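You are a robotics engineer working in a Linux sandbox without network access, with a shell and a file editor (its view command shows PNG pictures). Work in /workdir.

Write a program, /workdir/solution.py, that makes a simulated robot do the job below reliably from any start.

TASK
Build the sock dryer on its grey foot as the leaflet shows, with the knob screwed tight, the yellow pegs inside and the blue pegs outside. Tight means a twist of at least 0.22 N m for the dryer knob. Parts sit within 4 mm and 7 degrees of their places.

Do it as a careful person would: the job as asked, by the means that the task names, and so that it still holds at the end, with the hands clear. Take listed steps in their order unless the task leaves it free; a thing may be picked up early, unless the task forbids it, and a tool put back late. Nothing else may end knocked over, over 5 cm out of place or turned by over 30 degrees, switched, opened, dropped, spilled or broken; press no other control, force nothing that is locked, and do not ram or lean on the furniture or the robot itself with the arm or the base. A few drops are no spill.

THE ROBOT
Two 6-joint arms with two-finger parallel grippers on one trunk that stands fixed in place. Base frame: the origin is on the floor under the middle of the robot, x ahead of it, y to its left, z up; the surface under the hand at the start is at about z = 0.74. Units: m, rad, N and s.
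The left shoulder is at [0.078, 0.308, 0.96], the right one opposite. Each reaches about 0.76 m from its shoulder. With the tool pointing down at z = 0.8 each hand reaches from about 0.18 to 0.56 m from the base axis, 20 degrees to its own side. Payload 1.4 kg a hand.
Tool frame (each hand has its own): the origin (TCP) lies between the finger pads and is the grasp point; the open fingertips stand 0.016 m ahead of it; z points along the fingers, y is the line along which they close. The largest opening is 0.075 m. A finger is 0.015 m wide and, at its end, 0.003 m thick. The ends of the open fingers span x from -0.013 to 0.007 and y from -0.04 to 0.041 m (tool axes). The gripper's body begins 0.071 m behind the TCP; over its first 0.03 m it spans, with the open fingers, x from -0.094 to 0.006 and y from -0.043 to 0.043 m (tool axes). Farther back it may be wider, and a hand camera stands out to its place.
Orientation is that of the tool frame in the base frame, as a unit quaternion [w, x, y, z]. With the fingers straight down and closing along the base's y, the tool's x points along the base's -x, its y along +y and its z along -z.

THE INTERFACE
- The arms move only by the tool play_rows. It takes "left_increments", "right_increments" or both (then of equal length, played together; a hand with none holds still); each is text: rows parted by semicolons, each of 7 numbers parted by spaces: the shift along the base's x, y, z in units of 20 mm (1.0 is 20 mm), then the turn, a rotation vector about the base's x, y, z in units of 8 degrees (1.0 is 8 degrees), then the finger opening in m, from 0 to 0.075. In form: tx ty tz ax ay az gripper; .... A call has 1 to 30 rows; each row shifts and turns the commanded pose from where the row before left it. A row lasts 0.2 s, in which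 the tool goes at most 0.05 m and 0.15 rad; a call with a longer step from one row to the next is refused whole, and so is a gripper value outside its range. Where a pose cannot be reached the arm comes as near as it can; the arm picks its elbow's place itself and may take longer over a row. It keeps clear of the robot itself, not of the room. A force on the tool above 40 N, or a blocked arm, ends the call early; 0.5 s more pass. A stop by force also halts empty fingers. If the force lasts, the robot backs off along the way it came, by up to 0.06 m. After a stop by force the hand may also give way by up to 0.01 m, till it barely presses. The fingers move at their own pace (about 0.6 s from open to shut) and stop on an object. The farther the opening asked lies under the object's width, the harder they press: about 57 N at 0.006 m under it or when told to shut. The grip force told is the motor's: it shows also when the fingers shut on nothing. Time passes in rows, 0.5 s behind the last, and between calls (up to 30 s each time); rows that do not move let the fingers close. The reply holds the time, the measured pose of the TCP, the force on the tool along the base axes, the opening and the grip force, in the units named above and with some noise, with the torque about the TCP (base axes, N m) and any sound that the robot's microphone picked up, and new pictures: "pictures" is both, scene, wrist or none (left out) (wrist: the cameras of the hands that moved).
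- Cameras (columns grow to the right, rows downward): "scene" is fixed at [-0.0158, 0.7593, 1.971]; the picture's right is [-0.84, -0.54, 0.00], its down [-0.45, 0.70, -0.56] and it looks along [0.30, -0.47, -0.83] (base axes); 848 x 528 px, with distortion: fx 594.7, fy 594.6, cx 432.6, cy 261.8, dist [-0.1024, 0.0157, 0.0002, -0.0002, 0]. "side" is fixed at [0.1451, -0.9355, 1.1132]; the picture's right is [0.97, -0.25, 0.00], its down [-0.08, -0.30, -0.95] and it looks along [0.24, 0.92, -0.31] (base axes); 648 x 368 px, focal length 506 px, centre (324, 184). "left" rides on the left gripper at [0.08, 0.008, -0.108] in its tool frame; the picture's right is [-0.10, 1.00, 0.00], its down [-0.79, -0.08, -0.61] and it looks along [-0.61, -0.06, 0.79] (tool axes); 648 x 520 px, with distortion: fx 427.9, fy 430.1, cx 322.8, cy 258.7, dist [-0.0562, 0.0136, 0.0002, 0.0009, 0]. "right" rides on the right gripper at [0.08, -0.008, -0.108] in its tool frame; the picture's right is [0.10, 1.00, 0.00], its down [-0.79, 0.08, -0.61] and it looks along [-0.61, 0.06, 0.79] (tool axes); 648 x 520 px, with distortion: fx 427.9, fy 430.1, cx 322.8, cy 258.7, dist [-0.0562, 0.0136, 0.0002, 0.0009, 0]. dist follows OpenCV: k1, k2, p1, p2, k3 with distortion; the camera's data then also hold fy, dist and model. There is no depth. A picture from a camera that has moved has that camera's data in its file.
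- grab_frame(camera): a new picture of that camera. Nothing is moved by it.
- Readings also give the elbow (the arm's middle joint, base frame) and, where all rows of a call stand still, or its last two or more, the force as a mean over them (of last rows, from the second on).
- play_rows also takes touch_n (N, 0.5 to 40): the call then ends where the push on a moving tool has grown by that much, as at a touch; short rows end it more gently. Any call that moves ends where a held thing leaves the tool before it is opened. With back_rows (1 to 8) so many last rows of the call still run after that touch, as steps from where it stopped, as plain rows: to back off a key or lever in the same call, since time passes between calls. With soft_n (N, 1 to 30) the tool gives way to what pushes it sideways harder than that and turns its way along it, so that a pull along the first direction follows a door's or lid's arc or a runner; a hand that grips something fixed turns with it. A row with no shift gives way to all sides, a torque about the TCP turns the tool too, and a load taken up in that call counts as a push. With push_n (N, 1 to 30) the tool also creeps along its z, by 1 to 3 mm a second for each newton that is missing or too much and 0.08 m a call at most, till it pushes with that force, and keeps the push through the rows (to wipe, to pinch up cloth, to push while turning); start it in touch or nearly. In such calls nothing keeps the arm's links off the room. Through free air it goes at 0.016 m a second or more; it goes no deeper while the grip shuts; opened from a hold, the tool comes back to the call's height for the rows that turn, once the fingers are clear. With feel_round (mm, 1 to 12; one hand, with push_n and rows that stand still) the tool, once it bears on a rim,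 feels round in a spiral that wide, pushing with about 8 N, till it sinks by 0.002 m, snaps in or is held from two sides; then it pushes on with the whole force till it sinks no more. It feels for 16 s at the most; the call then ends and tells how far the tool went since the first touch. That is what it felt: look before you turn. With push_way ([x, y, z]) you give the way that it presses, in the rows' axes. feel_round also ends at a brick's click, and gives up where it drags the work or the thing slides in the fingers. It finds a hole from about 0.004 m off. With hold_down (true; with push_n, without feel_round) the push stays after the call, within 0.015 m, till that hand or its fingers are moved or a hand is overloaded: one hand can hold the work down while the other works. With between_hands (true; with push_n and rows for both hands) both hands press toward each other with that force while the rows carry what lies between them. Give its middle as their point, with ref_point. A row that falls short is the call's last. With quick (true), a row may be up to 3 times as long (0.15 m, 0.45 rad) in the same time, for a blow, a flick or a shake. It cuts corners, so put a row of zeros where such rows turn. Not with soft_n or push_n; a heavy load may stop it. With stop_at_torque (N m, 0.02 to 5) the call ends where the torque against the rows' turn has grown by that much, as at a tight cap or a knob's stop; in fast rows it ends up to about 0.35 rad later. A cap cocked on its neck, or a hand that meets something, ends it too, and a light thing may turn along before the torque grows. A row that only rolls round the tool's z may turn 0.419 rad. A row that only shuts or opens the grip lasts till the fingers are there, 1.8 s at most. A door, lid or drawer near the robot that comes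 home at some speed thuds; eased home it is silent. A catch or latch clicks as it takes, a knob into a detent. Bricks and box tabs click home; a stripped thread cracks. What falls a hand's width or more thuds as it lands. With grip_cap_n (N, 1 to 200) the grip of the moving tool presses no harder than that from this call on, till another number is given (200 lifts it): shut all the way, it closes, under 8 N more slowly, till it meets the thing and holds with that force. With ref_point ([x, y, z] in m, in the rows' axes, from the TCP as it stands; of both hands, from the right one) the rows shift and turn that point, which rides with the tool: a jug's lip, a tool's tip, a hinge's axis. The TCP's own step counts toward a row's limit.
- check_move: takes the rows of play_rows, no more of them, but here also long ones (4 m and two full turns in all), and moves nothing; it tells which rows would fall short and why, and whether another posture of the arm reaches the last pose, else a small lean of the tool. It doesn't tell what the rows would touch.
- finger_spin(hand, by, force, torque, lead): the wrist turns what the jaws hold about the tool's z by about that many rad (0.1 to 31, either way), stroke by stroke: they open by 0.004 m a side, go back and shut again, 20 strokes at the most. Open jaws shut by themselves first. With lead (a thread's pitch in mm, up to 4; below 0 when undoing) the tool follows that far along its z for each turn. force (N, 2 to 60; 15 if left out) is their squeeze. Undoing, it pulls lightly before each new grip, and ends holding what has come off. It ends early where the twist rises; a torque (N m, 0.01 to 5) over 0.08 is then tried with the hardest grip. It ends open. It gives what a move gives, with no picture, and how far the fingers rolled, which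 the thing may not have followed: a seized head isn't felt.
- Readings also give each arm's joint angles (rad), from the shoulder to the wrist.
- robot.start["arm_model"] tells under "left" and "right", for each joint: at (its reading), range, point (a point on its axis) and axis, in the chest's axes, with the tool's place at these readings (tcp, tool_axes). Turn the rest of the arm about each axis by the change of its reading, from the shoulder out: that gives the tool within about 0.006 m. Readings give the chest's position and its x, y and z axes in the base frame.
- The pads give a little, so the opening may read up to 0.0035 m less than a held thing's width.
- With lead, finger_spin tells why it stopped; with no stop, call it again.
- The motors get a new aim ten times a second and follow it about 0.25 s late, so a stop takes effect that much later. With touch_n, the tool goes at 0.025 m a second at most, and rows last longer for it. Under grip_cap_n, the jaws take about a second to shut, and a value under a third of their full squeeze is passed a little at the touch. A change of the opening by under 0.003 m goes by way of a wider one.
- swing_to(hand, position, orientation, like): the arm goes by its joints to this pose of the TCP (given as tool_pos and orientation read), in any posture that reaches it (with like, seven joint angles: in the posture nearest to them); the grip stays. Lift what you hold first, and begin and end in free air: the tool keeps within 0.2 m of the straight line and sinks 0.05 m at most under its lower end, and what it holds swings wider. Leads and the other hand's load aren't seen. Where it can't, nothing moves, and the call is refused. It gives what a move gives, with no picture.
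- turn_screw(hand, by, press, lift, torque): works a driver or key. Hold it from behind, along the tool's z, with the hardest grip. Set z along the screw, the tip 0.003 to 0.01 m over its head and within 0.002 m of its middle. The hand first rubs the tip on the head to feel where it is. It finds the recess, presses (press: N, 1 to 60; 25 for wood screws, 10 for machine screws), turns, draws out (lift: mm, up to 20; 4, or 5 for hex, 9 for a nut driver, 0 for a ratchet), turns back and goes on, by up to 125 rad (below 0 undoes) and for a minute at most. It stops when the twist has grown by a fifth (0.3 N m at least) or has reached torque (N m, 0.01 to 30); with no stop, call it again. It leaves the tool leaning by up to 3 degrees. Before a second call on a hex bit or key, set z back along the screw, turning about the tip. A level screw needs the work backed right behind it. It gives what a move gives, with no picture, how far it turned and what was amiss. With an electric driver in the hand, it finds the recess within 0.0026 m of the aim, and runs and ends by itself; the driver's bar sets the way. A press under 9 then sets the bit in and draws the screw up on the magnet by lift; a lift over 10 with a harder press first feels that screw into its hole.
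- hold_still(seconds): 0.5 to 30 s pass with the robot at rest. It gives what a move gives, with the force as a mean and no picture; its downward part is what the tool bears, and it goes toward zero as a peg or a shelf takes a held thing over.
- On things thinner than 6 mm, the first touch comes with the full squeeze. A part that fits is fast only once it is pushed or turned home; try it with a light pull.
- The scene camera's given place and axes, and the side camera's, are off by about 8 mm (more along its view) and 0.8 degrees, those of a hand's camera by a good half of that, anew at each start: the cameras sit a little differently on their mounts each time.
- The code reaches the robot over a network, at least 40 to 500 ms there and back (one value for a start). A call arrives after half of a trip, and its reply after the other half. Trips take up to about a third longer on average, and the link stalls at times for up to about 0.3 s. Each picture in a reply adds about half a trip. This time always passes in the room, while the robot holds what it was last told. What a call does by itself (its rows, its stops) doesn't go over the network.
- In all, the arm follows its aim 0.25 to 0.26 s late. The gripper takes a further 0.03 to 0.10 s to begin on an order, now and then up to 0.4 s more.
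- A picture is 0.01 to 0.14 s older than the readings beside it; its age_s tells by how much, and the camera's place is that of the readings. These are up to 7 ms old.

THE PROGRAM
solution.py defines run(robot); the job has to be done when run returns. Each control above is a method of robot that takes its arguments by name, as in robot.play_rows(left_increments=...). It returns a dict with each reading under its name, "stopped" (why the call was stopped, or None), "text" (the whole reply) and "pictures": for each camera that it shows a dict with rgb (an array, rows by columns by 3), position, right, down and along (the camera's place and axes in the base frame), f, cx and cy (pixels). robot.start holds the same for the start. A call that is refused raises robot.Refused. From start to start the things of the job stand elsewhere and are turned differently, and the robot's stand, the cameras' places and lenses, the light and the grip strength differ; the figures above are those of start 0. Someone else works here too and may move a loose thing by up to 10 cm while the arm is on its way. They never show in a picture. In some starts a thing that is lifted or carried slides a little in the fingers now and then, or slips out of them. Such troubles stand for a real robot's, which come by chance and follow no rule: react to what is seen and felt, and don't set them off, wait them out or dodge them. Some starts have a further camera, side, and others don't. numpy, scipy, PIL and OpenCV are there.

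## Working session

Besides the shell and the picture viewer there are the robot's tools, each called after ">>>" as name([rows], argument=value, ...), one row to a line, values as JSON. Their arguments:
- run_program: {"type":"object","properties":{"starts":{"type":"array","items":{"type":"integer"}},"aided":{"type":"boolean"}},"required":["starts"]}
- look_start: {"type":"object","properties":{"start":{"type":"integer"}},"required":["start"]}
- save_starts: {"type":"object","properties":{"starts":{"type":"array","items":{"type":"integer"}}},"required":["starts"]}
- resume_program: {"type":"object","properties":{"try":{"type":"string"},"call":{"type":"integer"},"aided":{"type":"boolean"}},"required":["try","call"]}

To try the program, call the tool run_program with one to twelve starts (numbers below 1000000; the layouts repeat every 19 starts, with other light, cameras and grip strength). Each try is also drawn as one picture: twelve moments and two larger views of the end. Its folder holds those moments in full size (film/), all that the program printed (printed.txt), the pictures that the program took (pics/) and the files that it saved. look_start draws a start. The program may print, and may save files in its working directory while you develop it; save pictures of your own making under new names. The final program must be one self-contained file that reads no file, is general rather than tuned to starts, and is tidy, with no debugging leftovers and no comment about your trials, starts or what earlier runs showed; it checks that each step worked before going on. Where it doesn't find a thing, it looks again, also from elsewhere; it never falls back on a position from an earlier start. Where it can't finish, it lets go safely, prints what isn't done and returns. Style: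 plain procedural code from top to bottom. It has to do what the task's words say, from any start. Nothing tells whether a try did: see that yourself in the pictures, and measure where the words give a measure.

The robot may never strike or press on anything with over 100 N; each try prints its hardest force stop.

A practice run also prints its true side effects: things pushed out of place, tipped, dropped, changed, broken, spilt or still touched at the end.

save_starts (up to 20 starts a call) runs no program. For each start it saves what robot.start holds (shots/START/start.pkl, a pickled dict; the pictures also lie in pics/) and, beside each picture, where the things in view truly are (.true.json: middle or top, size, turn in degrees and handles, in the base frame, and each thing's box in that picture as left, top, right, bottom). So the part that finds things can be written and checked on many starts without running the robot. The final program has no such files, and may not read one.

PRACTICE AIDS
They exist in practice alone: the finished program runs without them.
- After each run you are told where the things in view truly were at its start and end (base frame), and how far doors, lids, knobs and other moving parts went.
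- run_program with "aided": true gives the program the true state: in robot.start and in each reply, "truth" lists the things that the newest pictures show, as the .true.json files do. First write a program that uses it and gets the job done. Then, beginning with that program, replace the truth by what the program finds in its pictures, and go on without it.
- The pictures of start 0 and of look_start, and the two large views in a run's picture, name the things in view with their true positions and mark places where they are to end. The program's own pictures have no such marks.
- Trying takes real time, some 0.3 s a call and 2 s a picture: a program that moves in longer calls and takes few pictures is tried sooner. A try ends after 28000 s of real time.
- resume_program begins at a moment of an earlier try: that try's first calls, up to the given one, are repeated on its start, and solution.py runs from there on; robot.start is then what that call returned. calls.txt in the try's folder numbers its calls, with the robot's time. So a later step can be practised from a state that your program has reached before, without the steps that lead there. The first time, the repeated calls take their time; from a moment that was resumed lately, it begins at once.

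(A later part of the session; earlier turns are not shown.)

```bash
cd /workdir && cat src/60_plan.py
```

```text
# ---------------------------------------------------------------- choosing grips

STANDOFF = 0.045
FINGER_GAP = 0.006
HOVER = 0.016
STROKE = 110 * DEG
LINE_OF_SIGHT = np.linspace([0.08, 0, -0.107], [0, 0, STANDOFF], 8)
AWKWARD = 5.0   # the cost of a grip across the corners; it only serves to move a thing to a better spot


def grips_about(centre, closing, width, depths, cost=0.0, placing=True, step=10):
    """Grips from all round one closing line, as rows: tool pose in the part's frame, width, cost, fit for placing."""
    y = np.array(closing, float)
    down = unit(y * y[2] - UP) if abs(y[2]) < 0.99 else np.array([0, 1.0, 0])
    rows = []
    for angle in np.arange(0, 360, step) * DEG:
        z = np.cos(angle) * down + np.sin(angle) * np.cross(down, y)
        rows += [(frame(np.cross(y, z), y, z, (centre - depth * z) * MM), width * MM, cost + 0.04 * depth, placing) for depth in depths]
    return rows


def low_grips(kind, rests, spots):
    """Grips from all sides for a thing that lies on a floor, the fingertips just above that. Only those square to it are firm."""
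    pad = np.mgrid[-5:6:5, -37:38, 8:15:3].reshape(3, -1).T * MM
    rows = []
    for rest, spot, yaw, lean in itertools.product(rests, spots, range(0, 360, 15), (-30, 0, 25, 40, 50)):
        T = pointing(carry(rest, spot * MM) * [1, 1, 0], yaw * DEG, lean * DEG) @ shift(-UP * 0.01)
        centres, radii = gripper_balls(T, 0)
        T = inv(rest) @ shift(UP * (0.0028 - (centres[:, 2] - radii)[FINGER_SIDES != 0].min())) @ T
        across = pad[block_distance(MODELS[kind]['blocks'], carry(T, pad)) < 0, 1]
        if len(across) > 30 and np.ptp(across) < 0.064:
            cost = AWKWARD + 30 * np.ptp(across) if yaw % 180 else 0.8
            rows.append((T @ shift(0, (across.min() + across.max()) / 2, 0), np.ptp(across) + 0.002, cost, False))
    return rows


def list_grips(kind):
    X, Y = np.eye(3)[:2]
    all_round = turns(24)[:, :3, 0]
    if kind == 'foot':
        return [g for y in all_round for g in grips_about(UP * 35, y, 34, [7])]
    if kind == 'dish':
        return [g for y in all_round for g in grips_about(UP * 16, y, 46.3, [7])]
    if kind == 'knob':
        return [g for y in all_round for g in grips_about(UP * 9, y, 40, [11.5, 13])]
    if kind == 'hub':
        return ([g for y in all_round for g in grips_about(UP * 12, y, 56, [7, 12])] +
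                [g for x in all_round[3::6] for s in (1, -1) for g in grips_about(UP * 11 + 20 * x, s * UP, 22, [9], 1, False, 15)])
    if kind == 'post':
        return [g for y in (X, Y, -X, -Y) for z, cost in ((166, 0), (150, 0.3), (105, 0.5), (50, 0.8))
                for g in grips_about(UP * z, y, 16, [4, 11], cost, step=6)]
    if kind == 'arm':
        return ([g for x in (14, 24, 34, 47, 64, 85) for s in (1, -1)
                 for g in grips_about(X * x + UP * 5, s * Y, 18, [6, 10, 13], 0.012 * abs(x - 26))] +
                [g for x, cost in ((14, 0.1), (25, 0), (64, 0), (96, 0.4)) for s in (1, -1)
                 for g in grips_about(X * x + UP * 5, s * UP, 10, [9.5, 13], cost, False)] +
                [g for x in (14, 26, 64, 97) for s in (1, -1) for roll in (-77, -66, -46, -35, -20, 20, 35, 46, 66, 77)
                 for g in grips_about(X * x + UP * 5, s * turn(0, roll * DEG)[:3, 1], 19.5 if abs(roll) < 50 else 14,
                                      [8, 11] if abs(roll) < 50 else [12, 16], AWKWARD, False, 15)] +
                low_grips(kind, np.array(rests_of(kind))[[0, 2, 4, 8]], [X * x + UP * 5 for x in (28, 62, 94)]))
    return ([g for z in (7, 8.5, 10) for s in (1, -1) for g in grips_about(UP * z, s * X, 22, [10, 13], 0.15 * (z - 7), step=5)] +
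            [g for z in (7, 8.5) for s in (1, -1) for g in grips_about(UP * z, s * Y, 14, [10, 13], 0.15 * (z - 7))] +
            [g for y, width in ((X, 15.5), (-X, 15.5), (Y, 9), (-Y, 9)) for z in (-8, -30)
             for g in grips_about(UP * z, y, width - (z < -20) * abs(y[0]) * 2.5, [8, 13], 0.6, False, 15)] +
            low_grips(kind, rests_of(kind)[::2], [UP * z for z in (6, -8, -24, -38)]))


# For each kind: how deep it goes into its place, the point that goes in first, and the tool's best lean for that.
FITS = dict(foot=(0, (0, 0, 0), 0), dish=(0.0335, (0, 0, 0), 5), post=(0.036, (0, 0, 0), 12), hub=(0.041, (0, 0, 0), 15),
            arm=(0.02, (0, 0, -0.02), 15), knob=(0.009, (0, 0, 0), 20),
            yellow=(0.052, (0, 0, -0.052), 25), blue=(0.052, (0, 0, -0.052), 25))


def grips(kind):
    """The grips that leave the fingers clear of the part itself."""
    model = MODELS[kind]
    if 'grips' not in model:
        poses, widths, costs, placing = (np.array(column) for column in zip(*list_grips(kind)))
        clear = np.min([gap_to(gripper_balls(poses @ shift(-UP * back), widths + 2 * FINGER_GAP), model, EYE)
                        for back in (0, 0.02, STANDOFF)], 0) > 0.0018
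        lean = np.arctan2(-poses[:, 2, 0], -poses[:, 2, 2]) / DEG
        placing &= (lean > -25) & (lean < 66)
        extra = np.where(placing, 0.5 * ((lean - FITS[kind][2]) / 25) ** 2, np.inf)
        model['grips'] = dict(pose=poses[clear], width=widths[clear], cost=costs[clear], placing=extra[clear],
                              firm=np.where(costs < AWKWARD, costs, np.inf)[clear])
    return model['grips']


def reach_cost(hand, poses):
    """poses: for each choice, the key poses of the tool. Gives the cost of reaching them, and the joint angles."""
    q = joints_for(hand, poses, 2)
    room = slack(q).min(-1)
    return np.where(room > 0.05, 4 * np.maximum(0.3 - room, 0), np.inf), q


def stance_costs(hand, poses, openings, costs, ignore, count=300, least=0.0018, room=ROOM):
    """Adds the costs of reach and of tight room to the cheapest choices; all others become infinite."""
    total = np.full(len(poses), np.inf)
    some = np.nonzero(np.isfinite(costs))[0]
    reach, q = reach_cost(hand, poses[some])
    order = np.argsort(costs[some] + reach)[:np.isfinite(reach).sum()]
    for first in range(0, len(order), count):
        k = order[first:first + count]
        gap = clearance(arm_balls(hand, q[k], poses[some[k]], openings[some[k], None]), ignore, room).min(1)
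        total[some[k]] = np.where(gap > least, costs[some[k]] + reach[k] + 60 * np.maximum(0.006 - gap, 0), np.inf)
        if np.isfinite(total).sum() > count / 3:
            break
    return total


def lifted(name, on, at):
    """The tool poses at which a thing gripped at these is free: out of its hole, or off the table and from under the plate or the arms."""
    if on:
        return shift(UP * (0.055 if name in ('post', 'hub') else 0.066)) @ at
    if fitted('arm') and level_at(at[..., :3, 3].reshape(-1, 3).mean(0)) > TABLE:
        return shift(UP * 0.018) @ at @ shift(-UP * 0.03)
    return shift(np.clip(0.225 - at[..., 0, 3], 0, 0.06), 0, 0.04) @ at if name != 'foot' else at


def taking_costs(hand, name, T, costs, count=300, room=ROOM):
    """The cost of each grip for taking a thing up from the pose T, or setting it down there."""
    table = grips(PARTS[name]['kind'])
    at = T @ table['pose']
    keys = np.stack([at, at @ shift(-UP * 0.02), at @ shift(-UP * STANDOFF), lifted(name, PARTS[name]['on'], at)], 1)
    behind_plate = block_distance(np.array([PLATE]) * MM, carry(keys, LINE_OF_SIGHT)).min((1, 2)) < 0.006
    costs = np.where(at[:, 2, 2] < -0.2, costs + 0.5 * (1 + at[:, 2, 2]) + 1.5 * behind_plate, np.inf)
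    return stance_costs(hand, keys, table['width'] + 2 * FINGER_GAP, costs, [name], count, room=room)


def placing_costs(hand, name, poses, widths, costs, goals, count=300, least=0.0018):
    """The cost of each grip (rows) for fitting the thing at each goal (columns)."""
    at = (np.array(goals)[None] @ poses[:, None]).reshape(-1, 4, 4)
    over = shift(UP * (FITS[PARTS[name]['kind']][0] + HOVER)) @ at
    keys = [at, at @ shift(-UP * 0.035), over]
    if PARTS[name]['kind'] == 'knob':
        keys += [goals[0] @ turn(2, -angle) @ inv(goals[0]) @ at for angle in (STROKE / 2, STROKE)]
    keys = np.stack(keys, 1)
    total = stance_costs(hand, keys, np.repeat(widths + 0.008, len(goals)), np.repeat(costs, len(goals)), [name], count, least)
    return total.reshape(len(poses), len(goals))


def plan_direct(name, goals, T=None):
    """The best way to take a thing and fit it with one grip: cost, hand, the grip's number, the goal's number."""
    table, T = grips(PARTS[name]['kind']), PARTS[name]['T'] if T is None else T
    best = (np.inf, None, None, None)
    for hand in SIDE:
        costs = taking_costs(hand, name, T, table['cost'] + table['placing'] + PARTS[name]['failed'], 600)
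        some = np.argsort(costs)[:min(np.isfinite(costs).sum(), 4000 // len(goals))]
        if len(some):
            total = placing_costs(hand, name, table['pose'][some], table['width'][some], costs[some], goals)
            k, goal = np.unravel_index(total.argmin(), total.shape)
            best = min(best, (total.min(), hand, some[k], goal), key=lambda b: b[0])
    return best


def spread_choice(costs, poses, count):
    """Cheap grips that differ from each other."""
    chosen, apart = [], np.full(len(poses), 1.5)
    for _ in range(min(count, np.isfinite(costs).sum())):
        chosen.append(np.where(apart > 0, costs - 1.2 * apart, np.inf).argmin())
        apart = np.minimum(apart, (np.abs(poses - poses[chosen[-1]])[:, :3] @ [0.5, 0.5, 0.5, 20]).max(1))
    return np.array(chosen, int)


def judge_meetings(name, holds, T):
    """holds: each hand's grip. The cost of meeting with the thing at each pose T, and how near each comes to being possible."""
    keys = {hand: (T @ grip)[:, None] @ shift(-UP * np.array([[0], [STANDOFF]])) for hand, grip in holds.items()}
    reach = {hand: reach_cost(hand, keys[hand]) for hand in SIDE}
    ease = np.min([np.minimum(slack(reach[hand][1]).min(1) - 0.05, 0.1 - keys[hand][:, 0, 2, 2]) for hand in SIDE] + [5 * (T[:, 2, 3] - 0.83)], 0)
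    costs = sum(cost for cost, _ in reach.values()) + 2 * (T[:, 2, 3] - 0.83)
    some = np.argsort(np.where(ease > 0, costs, 99 - ease))[:min((ease > -1).sum(), 80)]
    balls = [arm_balls(hand, reach[hand][1][some], keys[hand][some], 0.04) for hand in SIDE]
    wrists = [(centres[:, 0, ABOVE_GRIPPER], radii[ABOVE_GRIPPER]) for centres, radii in balls]
    gap = np.min([clearance(b, [name]).min(1) for b in balls] + [clearance(load_balls(name, T[some]), [name]), gap_between(*wrists) + 0.01], 0)
    ease = np.minimum(ease[some], 8 * (gap - 0.025))
    return T[some], np.where(ease > 0, costs[some], np.inf), ease


def plan_meeting(name, giver, held, held_width, takes, take_costs, tries=3):
    """Where the other hand can take a thing over: cost, the taker's grip number, the thing's pose."""
    table, random = grips(PARTS[name]['kind']), STATE['random']
    backs = shift(-UP * np.array([[0], [0.02], [STANDOFF]]))
    giving = gripper_balls(held @ backs, held_width + 2 * FINGER_GAP)
    taking = gripper_balls(table['pose'][takes, None] @ backs, table['width'][takes, None] + 2 * FINGER_GAP)
    gaps = np.minimum(gap_between(taking, (giving[0][0], giving[1])).min(1), gap_between((taking[0][:, :1], taking[1]), giving).min(1))
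    costs = np.where(gaps > 0.012, take_costs + 25 * np.maximum(0.03 - gaps, 0), np.inf)
    best = (np.inf, None, None)
    for k in spread_choice(costs, table['pose'][takes], tries):
        holds = {giver: held, OTHER[giver]: table['pose'][takes[k]]}
        yaw, roll = random.uniform(-np.pi, np.pi, (2, 1500))
        T = pointing(NONE, yaw, random.uniform(0, 1.5, 1500)) @ turn(2, roll) @ inv(held)
        T = shift(random.uniform([0.26, -0.22, 0.83], [0.5, 0.25, 1.05], (1500, 3))) @ T
        for spread in (1, 0.5, 0.25):
            T, total, ease = judge_meetings(name, holds, T)
            best = min([best, *zip(costs[k] + total, [takes[k]] * len(T), T)], key=lambda b: b[0])
            if np.isfinite(total).sum() > 8 or len(T) == 0:
                break
            T = np.repeat(T[np.argsort(-ease)[:12]], 25, 0)
            a, b, c = random.normal(0, 0.2 * spread, (3, len(T)))
            T = T @ shift(random.normal(0, 0.03 * spread, (len(T), 3))) @ turn(0, a) @ turn(1, b) @ turn(2, c)
    return best


def takers(hand, name, goals):
    """Grips with which a hand could fit the thing, and their costs."""
    table = grips(PARTS[name]['kind'])
    some = np.nonzero(np.isfinite(table['placing']))[0]
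    costs = placing_costs(hand, name, table['pose'][some], table['width'][some], (table['cost'] + table['placing'])[some],
                          goals[::1 + len(goals) // 9], 1800).min(1)
    chosen = spread_choice(costs, table['pose'][some], 120)
    return some[chosen], costs[chosen]


def plan_hand_over(name, goals):
    """The best way to take a thing with one hand and fit it with the other: cost, the first hand, its grip's number."""
    table = grips(PARTS[name]['kind'])
    best = (np.inf, None, None)
    for giver in SIDE:
        costs = taking_costs(giver, name, PARTS[name]['T'], table['firm'] + PARTS[name]['failed'], 1500)
        gives = spread_choice(costs, table['pose'], 14)
        takes, take_costs = takers(OTHER[giver], name, goals) if len(gives) else ([], [])
        for k in gives if len(takes) else []:
            if costs[k] + take_costs.min() < best[0]:
                meeting = plan_meeting(name, giver, table['pose'][k], table['width'][k], takes, take_costs)
                best = min(best, (costs[k] + meeting[0], giver, k), key=lambda b: b[0])
    return best


# ---------------------------------------------------------------- where the parts belong

SOCKET_FLOOR = 0.016


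def places_for(kind):
    """The free places for a part of this kind, as (thing it goes on, its pose in that thing's frame)."""
    if kind == 'dish':
        return [('foot', shift(UP * 0.0185) @ T) for T in turns(24)]
    if kind == 'post':
        return [('foot', shift(UP * SOCKET_FLOOR) @ T) for T in turns(4)]
    if kind == 'hub':
        return [('post', shift(UP * 0.177) @ T) for T in turns(4)]
    if kind == 'knob':
        return [('hub', shift(UP * 0.032) @ T) for T in turns(24)]
    if kind == 'arm':
        places = [('hub', T @ shift([0.0181, 0, 0.022])) for T in turns(4)]
    else:
        places = [(arm, shift([SLOTS[kind == 'blue'], 0, 0.01]) @ T) for arm in fitted('arm') for T in turns(2)]
    filled = [PARTS[name]['T'][:3, 3] for name in fitted(kind)]
    return [(on, seat) for on, seat in places if all(norm((PARTS[on]['T'] @ seat)[:3, 3] - p) > 0.015 for p in filled)]


def goals_for(kind):
    return [PARTS[on]['T'] @ seat for on, seat in places_for(kind)]
```

```bash
cd /workdir && awk '/== step post/,/== step hub/' runs/022_start74/log.txt | cut -c1-200 | head -150
```

```text
== step post 1 call 76 pics 22 cpu 80
take post left 0.2
  SLID post [ 3.  0. -5. -0. -0.  1.] 88
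    align l 85 76 n25 [ 2.5 -1.   0.2 -0.  -0.  -0.2]
    align l 86 85 n28 [ 1.3  0.7 -0.   0.   0.1  0.5]

  peck post l [-2.3  2.7 40.5]    [-2.6  2.1 39.5] [-1.  1. 12.]
  sway 2    [22.1 -4.6 33.3] [ 2. -2.  0.]    [23.4 -4.6 33.6] [ 3. -1.  4.]
  out    [ 7.1  0.5 41.7] [-1.  2. -2.]    align l 88 70 n25 [-1.1 -0.   0.9 -0.  -0.1 -0.1]

  peck post l [ 0.5 -0.  39.4]    [ 0.8  0.1 38.8] [ 1. -0. 11.]
  draw post l [ 3.7  4.1 41.4]    [-0.7 -2.6 40.8] [1. 4. 2.]    [-0.9  0.1 39.1] [ 1. -1.  7.]    [-0.6  0.4 38.7] [-1. -0.  9.]
  sway 2    [10.5 -8.  40. ] [1. 0. 3.]    [11.3 -8.4 39.6] [ 2. -2. 11.]
  out    [-1.5  2.2 43.5] [-2.  2. -2.]    align l 86 83 n28 [ 0.1 -0.  -0.1  0.  -0.  -0.1]
    align r 57 65 n26 [-0.3 -0.6 -0.7 -0.1  0.  -0.1]

  peck post l [-0.6  1.1 40.4]    [-0.1  1.2 39.5] [ 0. -1. 12.]
  sway 2    [  5.5 -14.7  38. ] [ 0. -1.  1.]    [  6.  -15.1  32.6] [ 0. -1.  6.]
  out    [-2.2 -5.6 42.1] [ 1. -2.  0.]    align l 89 75 n18 [ 0.8  0.2 -0.1 -0.  -0.1 -0.2]

  peck post l [-1.8 -0.8 40.2]    [-1.4 -0.7 39.5] [-0. -1. 12.]
  draw post l [11.2 -3.9 42.3]    [ 3.5 -1.3 41.7] [ 3. -2.  4.]    [ 7.6 -2.2 39.6] [-1.  0.  6.]    [ 8.6 -2.9 39.7] [ 2. -0. 11.]
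  sway 2    [ 16.1 -11.5  38.5] [ 2. -2.  2.]    [ 16.7 -13.5  32.8] [1. 0. 5.]
  out    [ 0.2  2.4 42. ] [-0. -1. -2.]    align l 89 85 n22 [ 0.1  0.1 -0.   0.  -0.  -0. ]

  peck post l [ 0.4  0.7 40.5]    [ 0.5  0.6 39.6] [ 1. -1. 12.]
  sway 2    [ 0.8 -0.9 40.3] [ 2. -2.  6.]    [ 1.3 -1.1 39.5] [ 1. -1. 12.]
  out    [-2.   3.  41.8] [-2.  3. -2.]  again foot 71 [ -2.8   4.4   0.    0.    0.  -29.9]
trying again: the post does not go in
  @164
    align l 90 59 n20 [ 2.4 -4.1  0.  -0.  -0.  -0.1]
    align l 89 75 n22 [-0.1  0.5 -0.5 -0.  -0.  -0.4]

  peck post l [ 0.8 -0.1 41.1]    [ 1.2  0.  40.7] [ 1. -1. 13.]
  sway 2    [13.8 -3.6 41.7] [-0. -0.  4.]    [16.  -3.6 41.6] [ 2. -1. 11.]    align l 90 75 n25 [-0.5 -0.3 -0.1  0.  -0.   0.5]

  peck post l [-0.8 -0.3 41.5]    [ 0.   0.4 40.8] [ 0. -2. 14.]
  draw post l [ 0.9  1.7 43.4]    [ 0.1 -3.2 43.4] [1. 0. 7.]    [ 0.3  0.3 40.7] [-3.  2.  8.]    [ 1.1  0.6 40.6] [ 0. -1. 14.]
  sway 2    [17.6 -3.1 41.7] [-0.  0.  6.]    [18.7 -3.4 41.5] [-0. -0. 11.]    align l 91 76 n22 [-0.1  0.1 -0.3 -0.   0.   0. ]
    align r 70 65 n28 [ 0.3 -0.1 -2.5 -0.1  0.   0.3]

  peck post l [ 1.   0.4 43.5]    [ 0.7 -0.1 42.6] [-1.  0. 16.]
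  sway 2    [-0.2 -0.9 43.3] [ 2. -2.  9.]    [ 0.7 -0.4 42.7] [-0. -1. 17.]    align l 89 73 n25 [-0.1 -0.3  0.2 -0.  -0.1 -0. ]

  peck post l [ 0.9  0.  43.3]    [ 0.5 -0.3 42.5] [ 0. -0. 16.]
  draw post l [ 1.9 -0.2 44.9]    [-1.6  0.9 44.1] [ 1. -2.  9.]    [ 2.6 -0.4 42.9] [-1.  2.  9.]    [ 3.3 -0.5 42.6] [-0.  2. 15.]
  sway 2    [ 3.2 -2.1 43.2] [ 1. -1. 10.]    [ 3.5 -1.5 42.6] [ 0.  0. 16.]    align l 89 65 n22 [-0.2 -0.1  0.   0.   0.   0. ]

  peck post l [-1.2  0.6 43.4]    [-1.1  0.8 42.5] [-0.  0. 16.]
  sway 2    [11.8 -5.9 43.6] [-0.  0.  8.]    [12.5 -5.3 43.1] [ 0.  0. 14.]  again foot 67 [-2.2  5.1  0.   0.   0.  17.3]
trying again: the post does not go in
  @234
    align l 87 67 n21 [ 4.6 -3.4  0.3 -0.  -0.1  0.2]
    align l 83 65 n22 [-1.5 -0.3  0.9 -0.1 -0.2  3. ]

  peck post l [ 1.3 -0.8 41.9]    [ 1.3 -0.9 41.2] [-0. -0. 14.]
  sway 2    [ 0.7 -0.9 41.6] [-1.  2.  6.]    [ 1.3 -0.4 41.1] [-0.  0. 15.]    align l 87 70 n20 [ 0.1 -0.3  0.3  0.   0.   0.2]

  peck post l [-1.4  2.2 41.3]    [-1.3  2.1 40.6] [ 0.  1. 13.]
  draw post l [ 5.8 -0.8 43.7]    [ 4.  -5.6 43.3] [2. 2. 4.]    [ 3.1 -3.2 41.3] [ 0. -2.  8.]    [ 4.7 -1.9 40.8] [ 1. -1. 13.]
  sway 2    [ 4.7 -4.6 41.6] [-1. -1.  6.]    [ 6.3 -4.  41. ] [-0.  1. 10.]    align l 86 76 n25 [-0.7 -0.4  0.  -0.   0.   1.2]
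    align r 77 67 n24 [ 0.4  1.5  1.8  0.1 -0.1 -0.2]

  peck post l [ 1.2 -1.3 40.9]    [ 0.7 -1.  39.5] [ 2. -0. 10.]
  sway 2    [ 7.5 -1.7 40.3] [0. 0. 3.]    [ 8.  -2.  39.7] [ 0. -2. 10.]
  out    [-3.   0.9 44.3] [-1.  2. -1.]    align l 85 63 n21 [-0.1 -0.2 -0.2  0.   0.   0. ]

  peck post l [ 0.7 -0.9 40.3]    [ 0.5 -0.8 39.3] [ 1. -1.  9.]
  draw post l [ 0.3 -0.8 41.4]    [-3.6 -1.  41.3] [ 3. -2.  5.]    [ 0.1 -1.1 39.3] [-3.  2.  5.]    [ 1.2 -0.9 39.4] [ 1. -1. 11.]
  sway 2    [ 15.8 -15.6  38.2] [-0.  1. -0.]    [ 18.  -15.7  33.6] [ 2. -3.  2.]
  out    [-0.4  0.9 44.3] [-0. -2. -1.]    align l 84 68 n22 [ 0.5 -0.3 -0.2  0.   0.   0.1]

  peck post l [ 0.7 -0.6 40.6]    [ 1.  -0.6 40.2] [ 0. -0. 10.]
  sway 2    [ 8.3 -7.6 40.7] [-0. -0.  2.]    [ 9.4 -7.5 40.5] [ 0. -2.  9.]  again foot 67 [-4.2  1.2  0.   0.   0.  17.7]
trying again: the post does not go in
  @309
    align l 85 68 n23 [ 4.1 -0.7  0.1  0.  -0.  -0.1]
    align l 85 65 n19 [-0.3 -0.3 -0.1  0.  -0.1  0.4]

  peck post l [ 0.8 -1.9 40.5]    [ 1.3 -1.9 39.9] [ 1. -1. 11.]
  sway 2    [ 6.2 -5.9 40.6] [-1. -0.  2.]    [ 6.5 -6.7 40. ] [ 0. -2. 11.]
  out    [-0.6  0.4 45.7] [-3.  3. -3.]    align l 85 68 n21 [-0.5 -0.4 -0.2  0.  -0.1 -0.1]

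  peck post l [ 1.2 -1.7 40.7]    [ 1.  -1.8 39.9] [ 1. -1. 11.]
  draw post l [ 1.9  4.7 41.9]    [ 0.2  1.2 41.2] [0. 3. 2.]    [ 0.4  4.4 40.3] [ 1. -1.  8.]    [ 0.6  4.7 39.9] [ 2. -1. 10.]
  sway 2    [ 5.7 -3.7 40.9] [-0.  0.  3.]    [ 6.2 -3.8 40.4] [ 1. -0. 10.]    align l 85 73 n21 [-0.3 -0.4 -0.   0.  -0.   0. ]
    align r 61 50 n23 
  peck post l [-0.4 -0.2 41. ]    [-0.2 -0.3 40. ] [ 0. -0. 10.]
  sway 2    [ 11.4 -10.8  40.9] [ 0. -1.  4.]    [ 11.3 -10.9  40.7] [ 1. -2.  9.]    align l 87 73 n21 [-0.1 -0.2 -0.   0.  -0.  -0.1]

  peck post l [-0.4  1.  40.7]    [-0.1  1.  40. ] [ 1. -2. 12.]
  draw post l [ 1.4  1.2 42.5]    [-3.6 -0.4 41.9] [ 2. -1.  5.]    [-0.3 -0.  39.8] [-2.  2.  6.]    [ 1.2 -0.  40. ] [-0. -0. 12.]
  sway 2    [  8.7 -17.5  39.4] [ 1. -2.  2.]    [ 10.2 -17.9  33.2] [ 0. -2.  6.]
  out    [-2.5 -0.7 43.9] [-2.  1. -2.]    align l 86 64 n19 [ 1.1  0.1 -0.1 -0.  -0.  -0.1]

  peck post l [ 1.1 -2.4 41.1]    [ 1.3 -1.7 40. ] [ 1. -1. 12.]
  sway 2    [ 0.1 -1.9 40.3] [-1.  2.  4.]    [ 1.3 -1.7 39.9] [-0. -0. 11.]
  out    [ 0.6 -1.  46.8] [-3.  2. -2.]  again foot 76 [ -3.2   0.3   0.    0.    0.  -11.1]
trying again: the post does not go in
  @385
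trying again: the post is not where it was
  @398
take post left 1.3
  meet [-5. -7. -0. -1.  1. -1.] 84
    align r 82 0 n0     align l 95 79 n38 [-1.2  0.2 -4.3  0.   0.1  0.4]
    align r 93 0 n0     align l 74 64 n24 [ 3.7 -1.4 -2.4  0.  -0.1  0. ]

  peck post r [ 0.6  0.5 39.4]    [-0.1  0.3 35.4] [3. 2. 5.]
  sway 2    [-1.8 -1.6 32.7] [-2. -2. -1.]    [-1.2 -1.8 30.5] [ 0. -0.  1.]
  push    [ 0.1 -0.7  8.7] [2. 2. 7.]
  sway 3    [ 1.1 -0.8  1.6] [ 1. -2.  0.]    align r 88 79 n19 [-0.2  0.3 -0.  -0.1 -0.  -0.1]
  home [-0.3  0.2  2.4]
    check post unseen
    check post 85 87 [0.  0.1 2.4]
== step hub 1 call 453 pics 72 cpu 117
```

```bash
cd /workdir && cat ov.py; ls runs/022_start74/o0*.jpg | sed 's/.*o0//;s/.jpg//' | tr '\n' ' ' | cut -c1-500; head -30 runs/022_start74/log.txt | cut -c1-160
```

```text
"""ov.py run n1 n2 ... [-s scale] [-c x0,y0,x1,y1] [-w cols]: contact sheet of overlays"""
import sys,cv2,numpy as np,glob,os
a=sys.argv[1:];o=dict(s='0.5',c='0,0,1296,1040',w='2')
for k in 'scw':
    if '-'+k in a: i=a.index('-'+k);o[k]=a[i+1];del a[i:i+2]
d=glob.glob('/workdir/runs/'+a[0]+'*')[0];F=sorted(glob.glob(d+'/o*.jpg'));N=[int(os.path.basename(f)[1:5]) for f in F];sel=[]
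for t in a[1:]:
    lo,hi=(t.split('-')*2)[:2];sel+=[f for f,n in zip(F,N) if int(lo)<=n<=int(hi)]
x0,y0,x1,y1=map(int,o['c'].split(','));s=float(o['s']);w=int(o['w']);I=[]
for f in sel:
    im=cv2.imread(f);c=im[y0:y1,x0:x1].copy();c[:36,:min(700,x1-x0)]=im[:36,:min(700,x1-x0)];I.append(cv2.resize(c,None,fx=s,fy=s,interpolation=cv2.INTER_AREA))
I+=[I[0]*0]*(-len(I)%w);cv2.imwrite('/workdir/v/a.png',np.vstack([np.hstack(I[k:k+w]) for k in range(0,len(I),w)]));print([os.path.basename(f) for f in sel])
000 002 003 005 006 008 009 011 012 014 015 017 019 021 026 046 049 055 058 072 076 079 086 088 090 101 120 122 133 152 163 164 166 168 178 196 197 207 225 234 237 239 249 267 269 280 299 309 312 314 325 343 345 355 374 385 393 397 398 402 412 415 417 423 425 429 431 434 446 450 453 456 461 464 466 477 481 484 489 492 494 497 506 510 513 523 528 530 532 534 540 544 546 557 565 568 578 582 585 590 594 597 604 608 610 621 631 634 645 654 665 666 668 670 680 691 693 702 706 709 714 716 719 729 732 
== step the foot call 21 pics 15 cpu 70
== step dish 1 call 46 pics 17 cpu 74
take dish left 0.3

  peck dish l [ 0.4 -0.1 36.8]    [ 0.9 -0.6 36.1] [ 0. -1.  6.]
  draw dish l [ 0.2 -5.5 37.4]    [-0.5  4.  32. ] [ 1. -6. -2.]    [-1.1  1.5 20.7] [ 1. -2. -2.]
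  push    [-0.6  0.7  2.3] [-1. -1.  4.]
  sway 3    [0.2 0.6 2.8] [ 4. -5.  4.]    align l 85 90 n46 [ 0.9 -0.1  0.7  0.3 -0.  -0.1]
  home [-0.7  0.5  0.2]
    check dish 90 93 [-0.6  0.3 -0.7]
== step post 1 call 76 pics 22 cpu 80
take post left 0.2
  SLID post [ 3.  0. -5. -0. -0.  1.] 88
    align l 85 76 n25 [ 2.5 -1.   0.2 -0.  -0.  -0.2]
    align l 86 85 n28 [ 1.3  0.7 -0.   0.   0.1  0.5]

  peck post l [-2.3  2.7 40.5]    [-2.6  2.1 39.5] [-1.  1. 12.]
  sway 2    [22.1 -4.6 33.3] [ 2. -2.  0.]    [23.4 -4.6 33.6] [ 3. -1.  4.]
  out    [ 7.1  0.5 41.7] [-1.  2. -2.]    align l 88 70 n25 [-1.1 -0.   0.9 -0.  -0.1 -0.1]

  peck post l [ 0.5 -0.  39.4]    [ 0.8  0.1 38.8] [ 1. -0. 11.]
  draw post l [ 3.7  4.1 41.4]    [-0.7 -2.6 40.8] [1. 4. 2.]    [-0.9  0.1 39.1] [ 1. -1.  7.]    [-0.6  0.4 38.7] [-1. -0.  9.]
  sway 2    [10.5 -8.  40. ] [1. 0. 3.]    [11.3 -8.4 39.6] [ 2. -2. 11.]
  out    [-1.5  2.2 43.5] [-2.  2. -2.]    align l 86 83 n28 [ 0.1 -0.  -0.1  0.  -0.  -0.1]
    align r 57 65 n26 [-0.3 -0.6 -0.7 -0.1  0.  -0.1]

  peck post l [-0.6  1.1 40.4]    [-0.1  1.2 39.5] [ 0. -1. 12.]
  sway 2    [  5.5 -14.7  38. ] [ 0. -1.  1.]    [  6.  -15.1  32.6] [ 0. -1.  6.]
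  out    [-2.2 -5.6 42.1] [ 1. -2.  0.]    align l 89 75 n18 [ 0.8  0.2 -0.1 -0.  -0.1 -0.2]
```

```bash
cd /workdir && python ov.py 022_start74 26 46 76 88 90 163 234 309 385 -s 0.42 -w 3
```

```text
['o0026.jpg', 'o0046.jpg', 'o0076.jpg', 'o0088.jpg', 'o0090.jpg', 'o0163.jpg', 'o0234.jpg', 'o0309.jpg', 'o0385.jpg']
```

View /workdir/v/a.png

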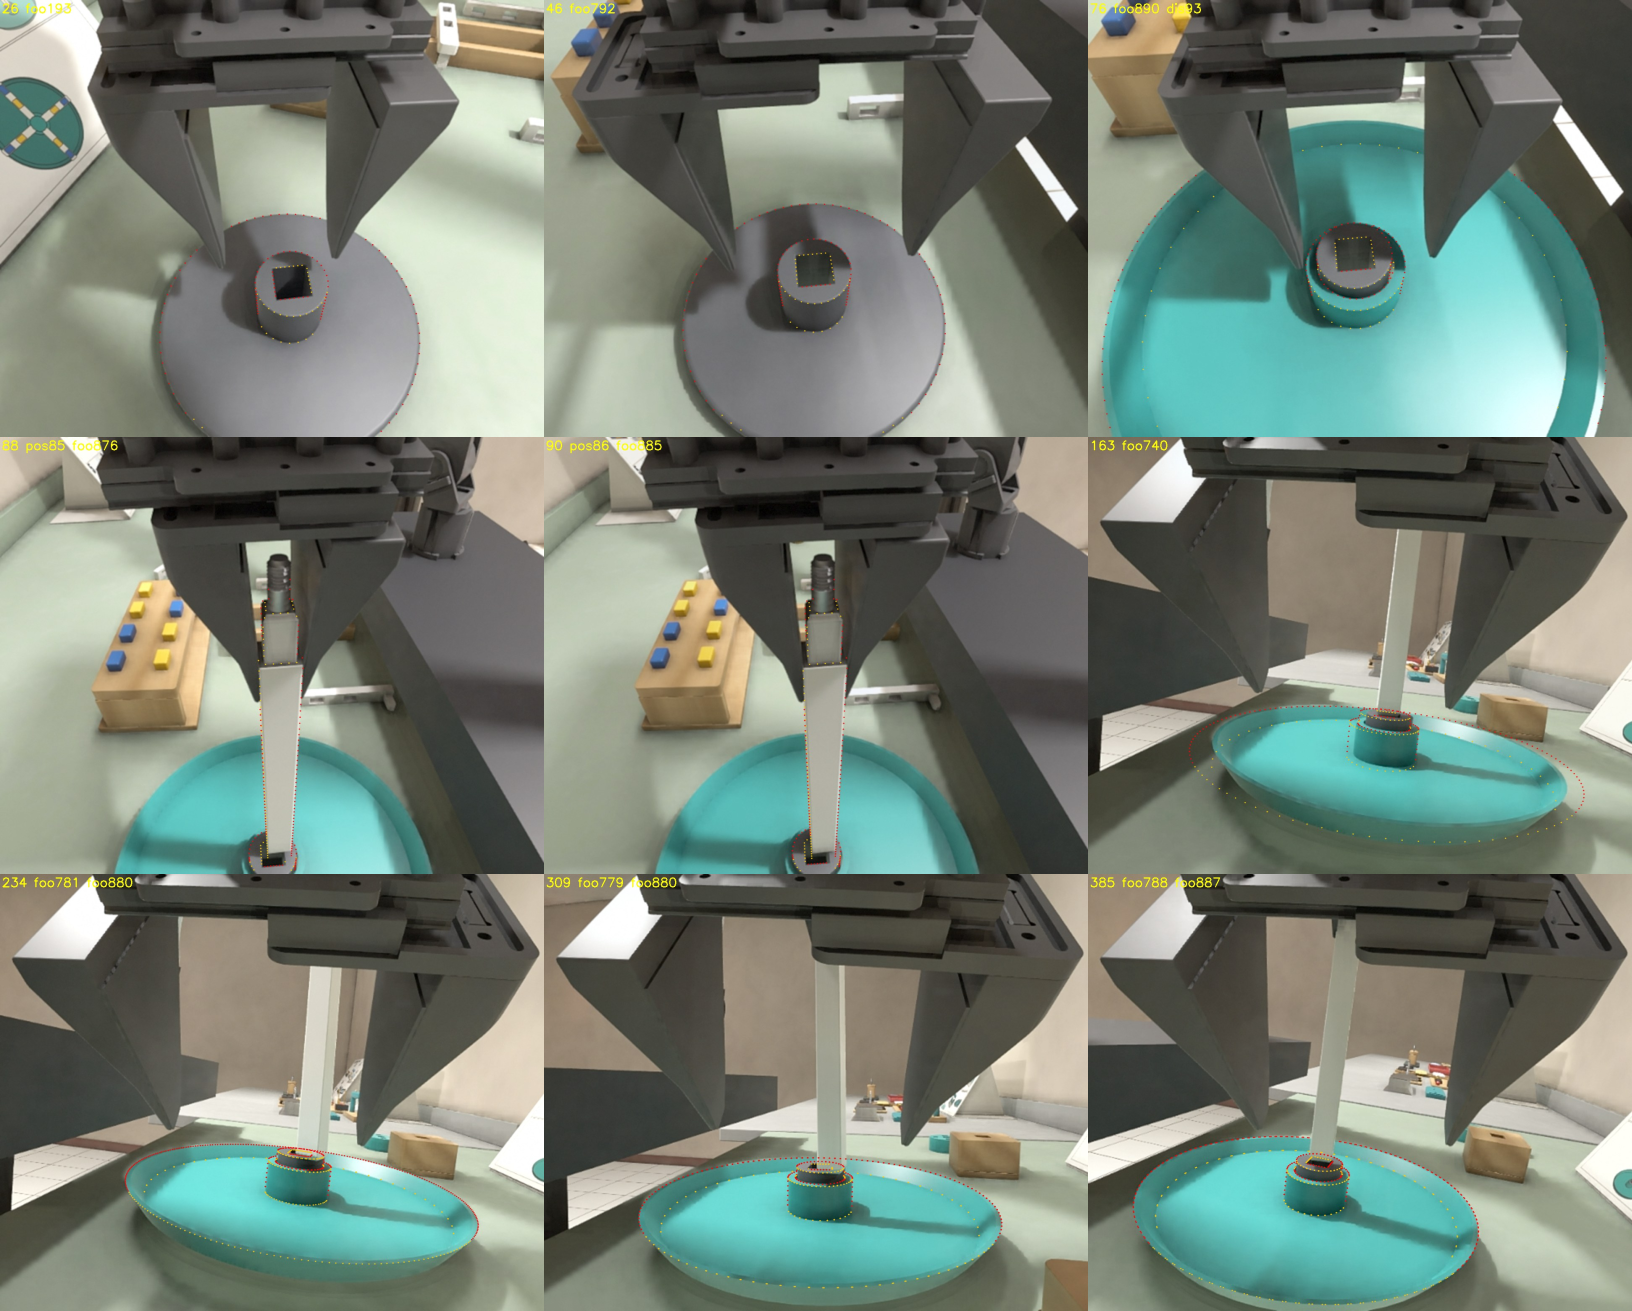

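```bash
cd /workdir && python ov.py 022_start74 90 101 120 133 152 -s 1.0 -w 5 -c 520,840,840,1040 && cp v/a.png v/b.png && python ov.py 022_start74 122 197 269 -s 0.42 -w 3 && python -c "
import cv2,numpy as np
a=cv2.imread('v/a.png');b=cv2.imread('v/b.png');w=min(a.shape[1],b.shape[1]);cv2.imwrite('v/a.png',np.vstack([b[:,:w],a[:,:w]]))"; for s in 70 71 72 73 75 76 77 78 79 80 81; do echo -n "$s: "; awk '/== step post/,/== step hub/' runs/022_start$s/log.txt | grep -c 'peck'; done | tr '\n' ' '; for r in 021 020 019; do for d in runs/${r}_start*; do echo -n "${d##*start}:"; awk '/== step post/,/== step hub/' $d/log.txt | grep -c 'peck'; done | tr '\n' ' '; echo; done
```

```text
['o0090.jpg', 'o0101.jpg', 'o0120.jpg', 'o0133.jpg', 'o0152.jpg']
['o0122.jpg', 'o0197.jpg', 'o0269.jpg']
70: 2 71: 1 72: 2 73: 2 75: 1 76: 1 77: 2 78: 2 79: 1 80: 1 81: 1 58:2 59:2 60:1 61:1 62:2 63:1 64:1 65:2 66:1 67:1 68:1 69:1 
0:0 
48:2 49:0 50:2 51:1 52:5 53:2 54:1 55:4 56:1 57:2 awk: fatal: cannot open file `runs/020_start0/log.txt' for reading: No such file or directory
```

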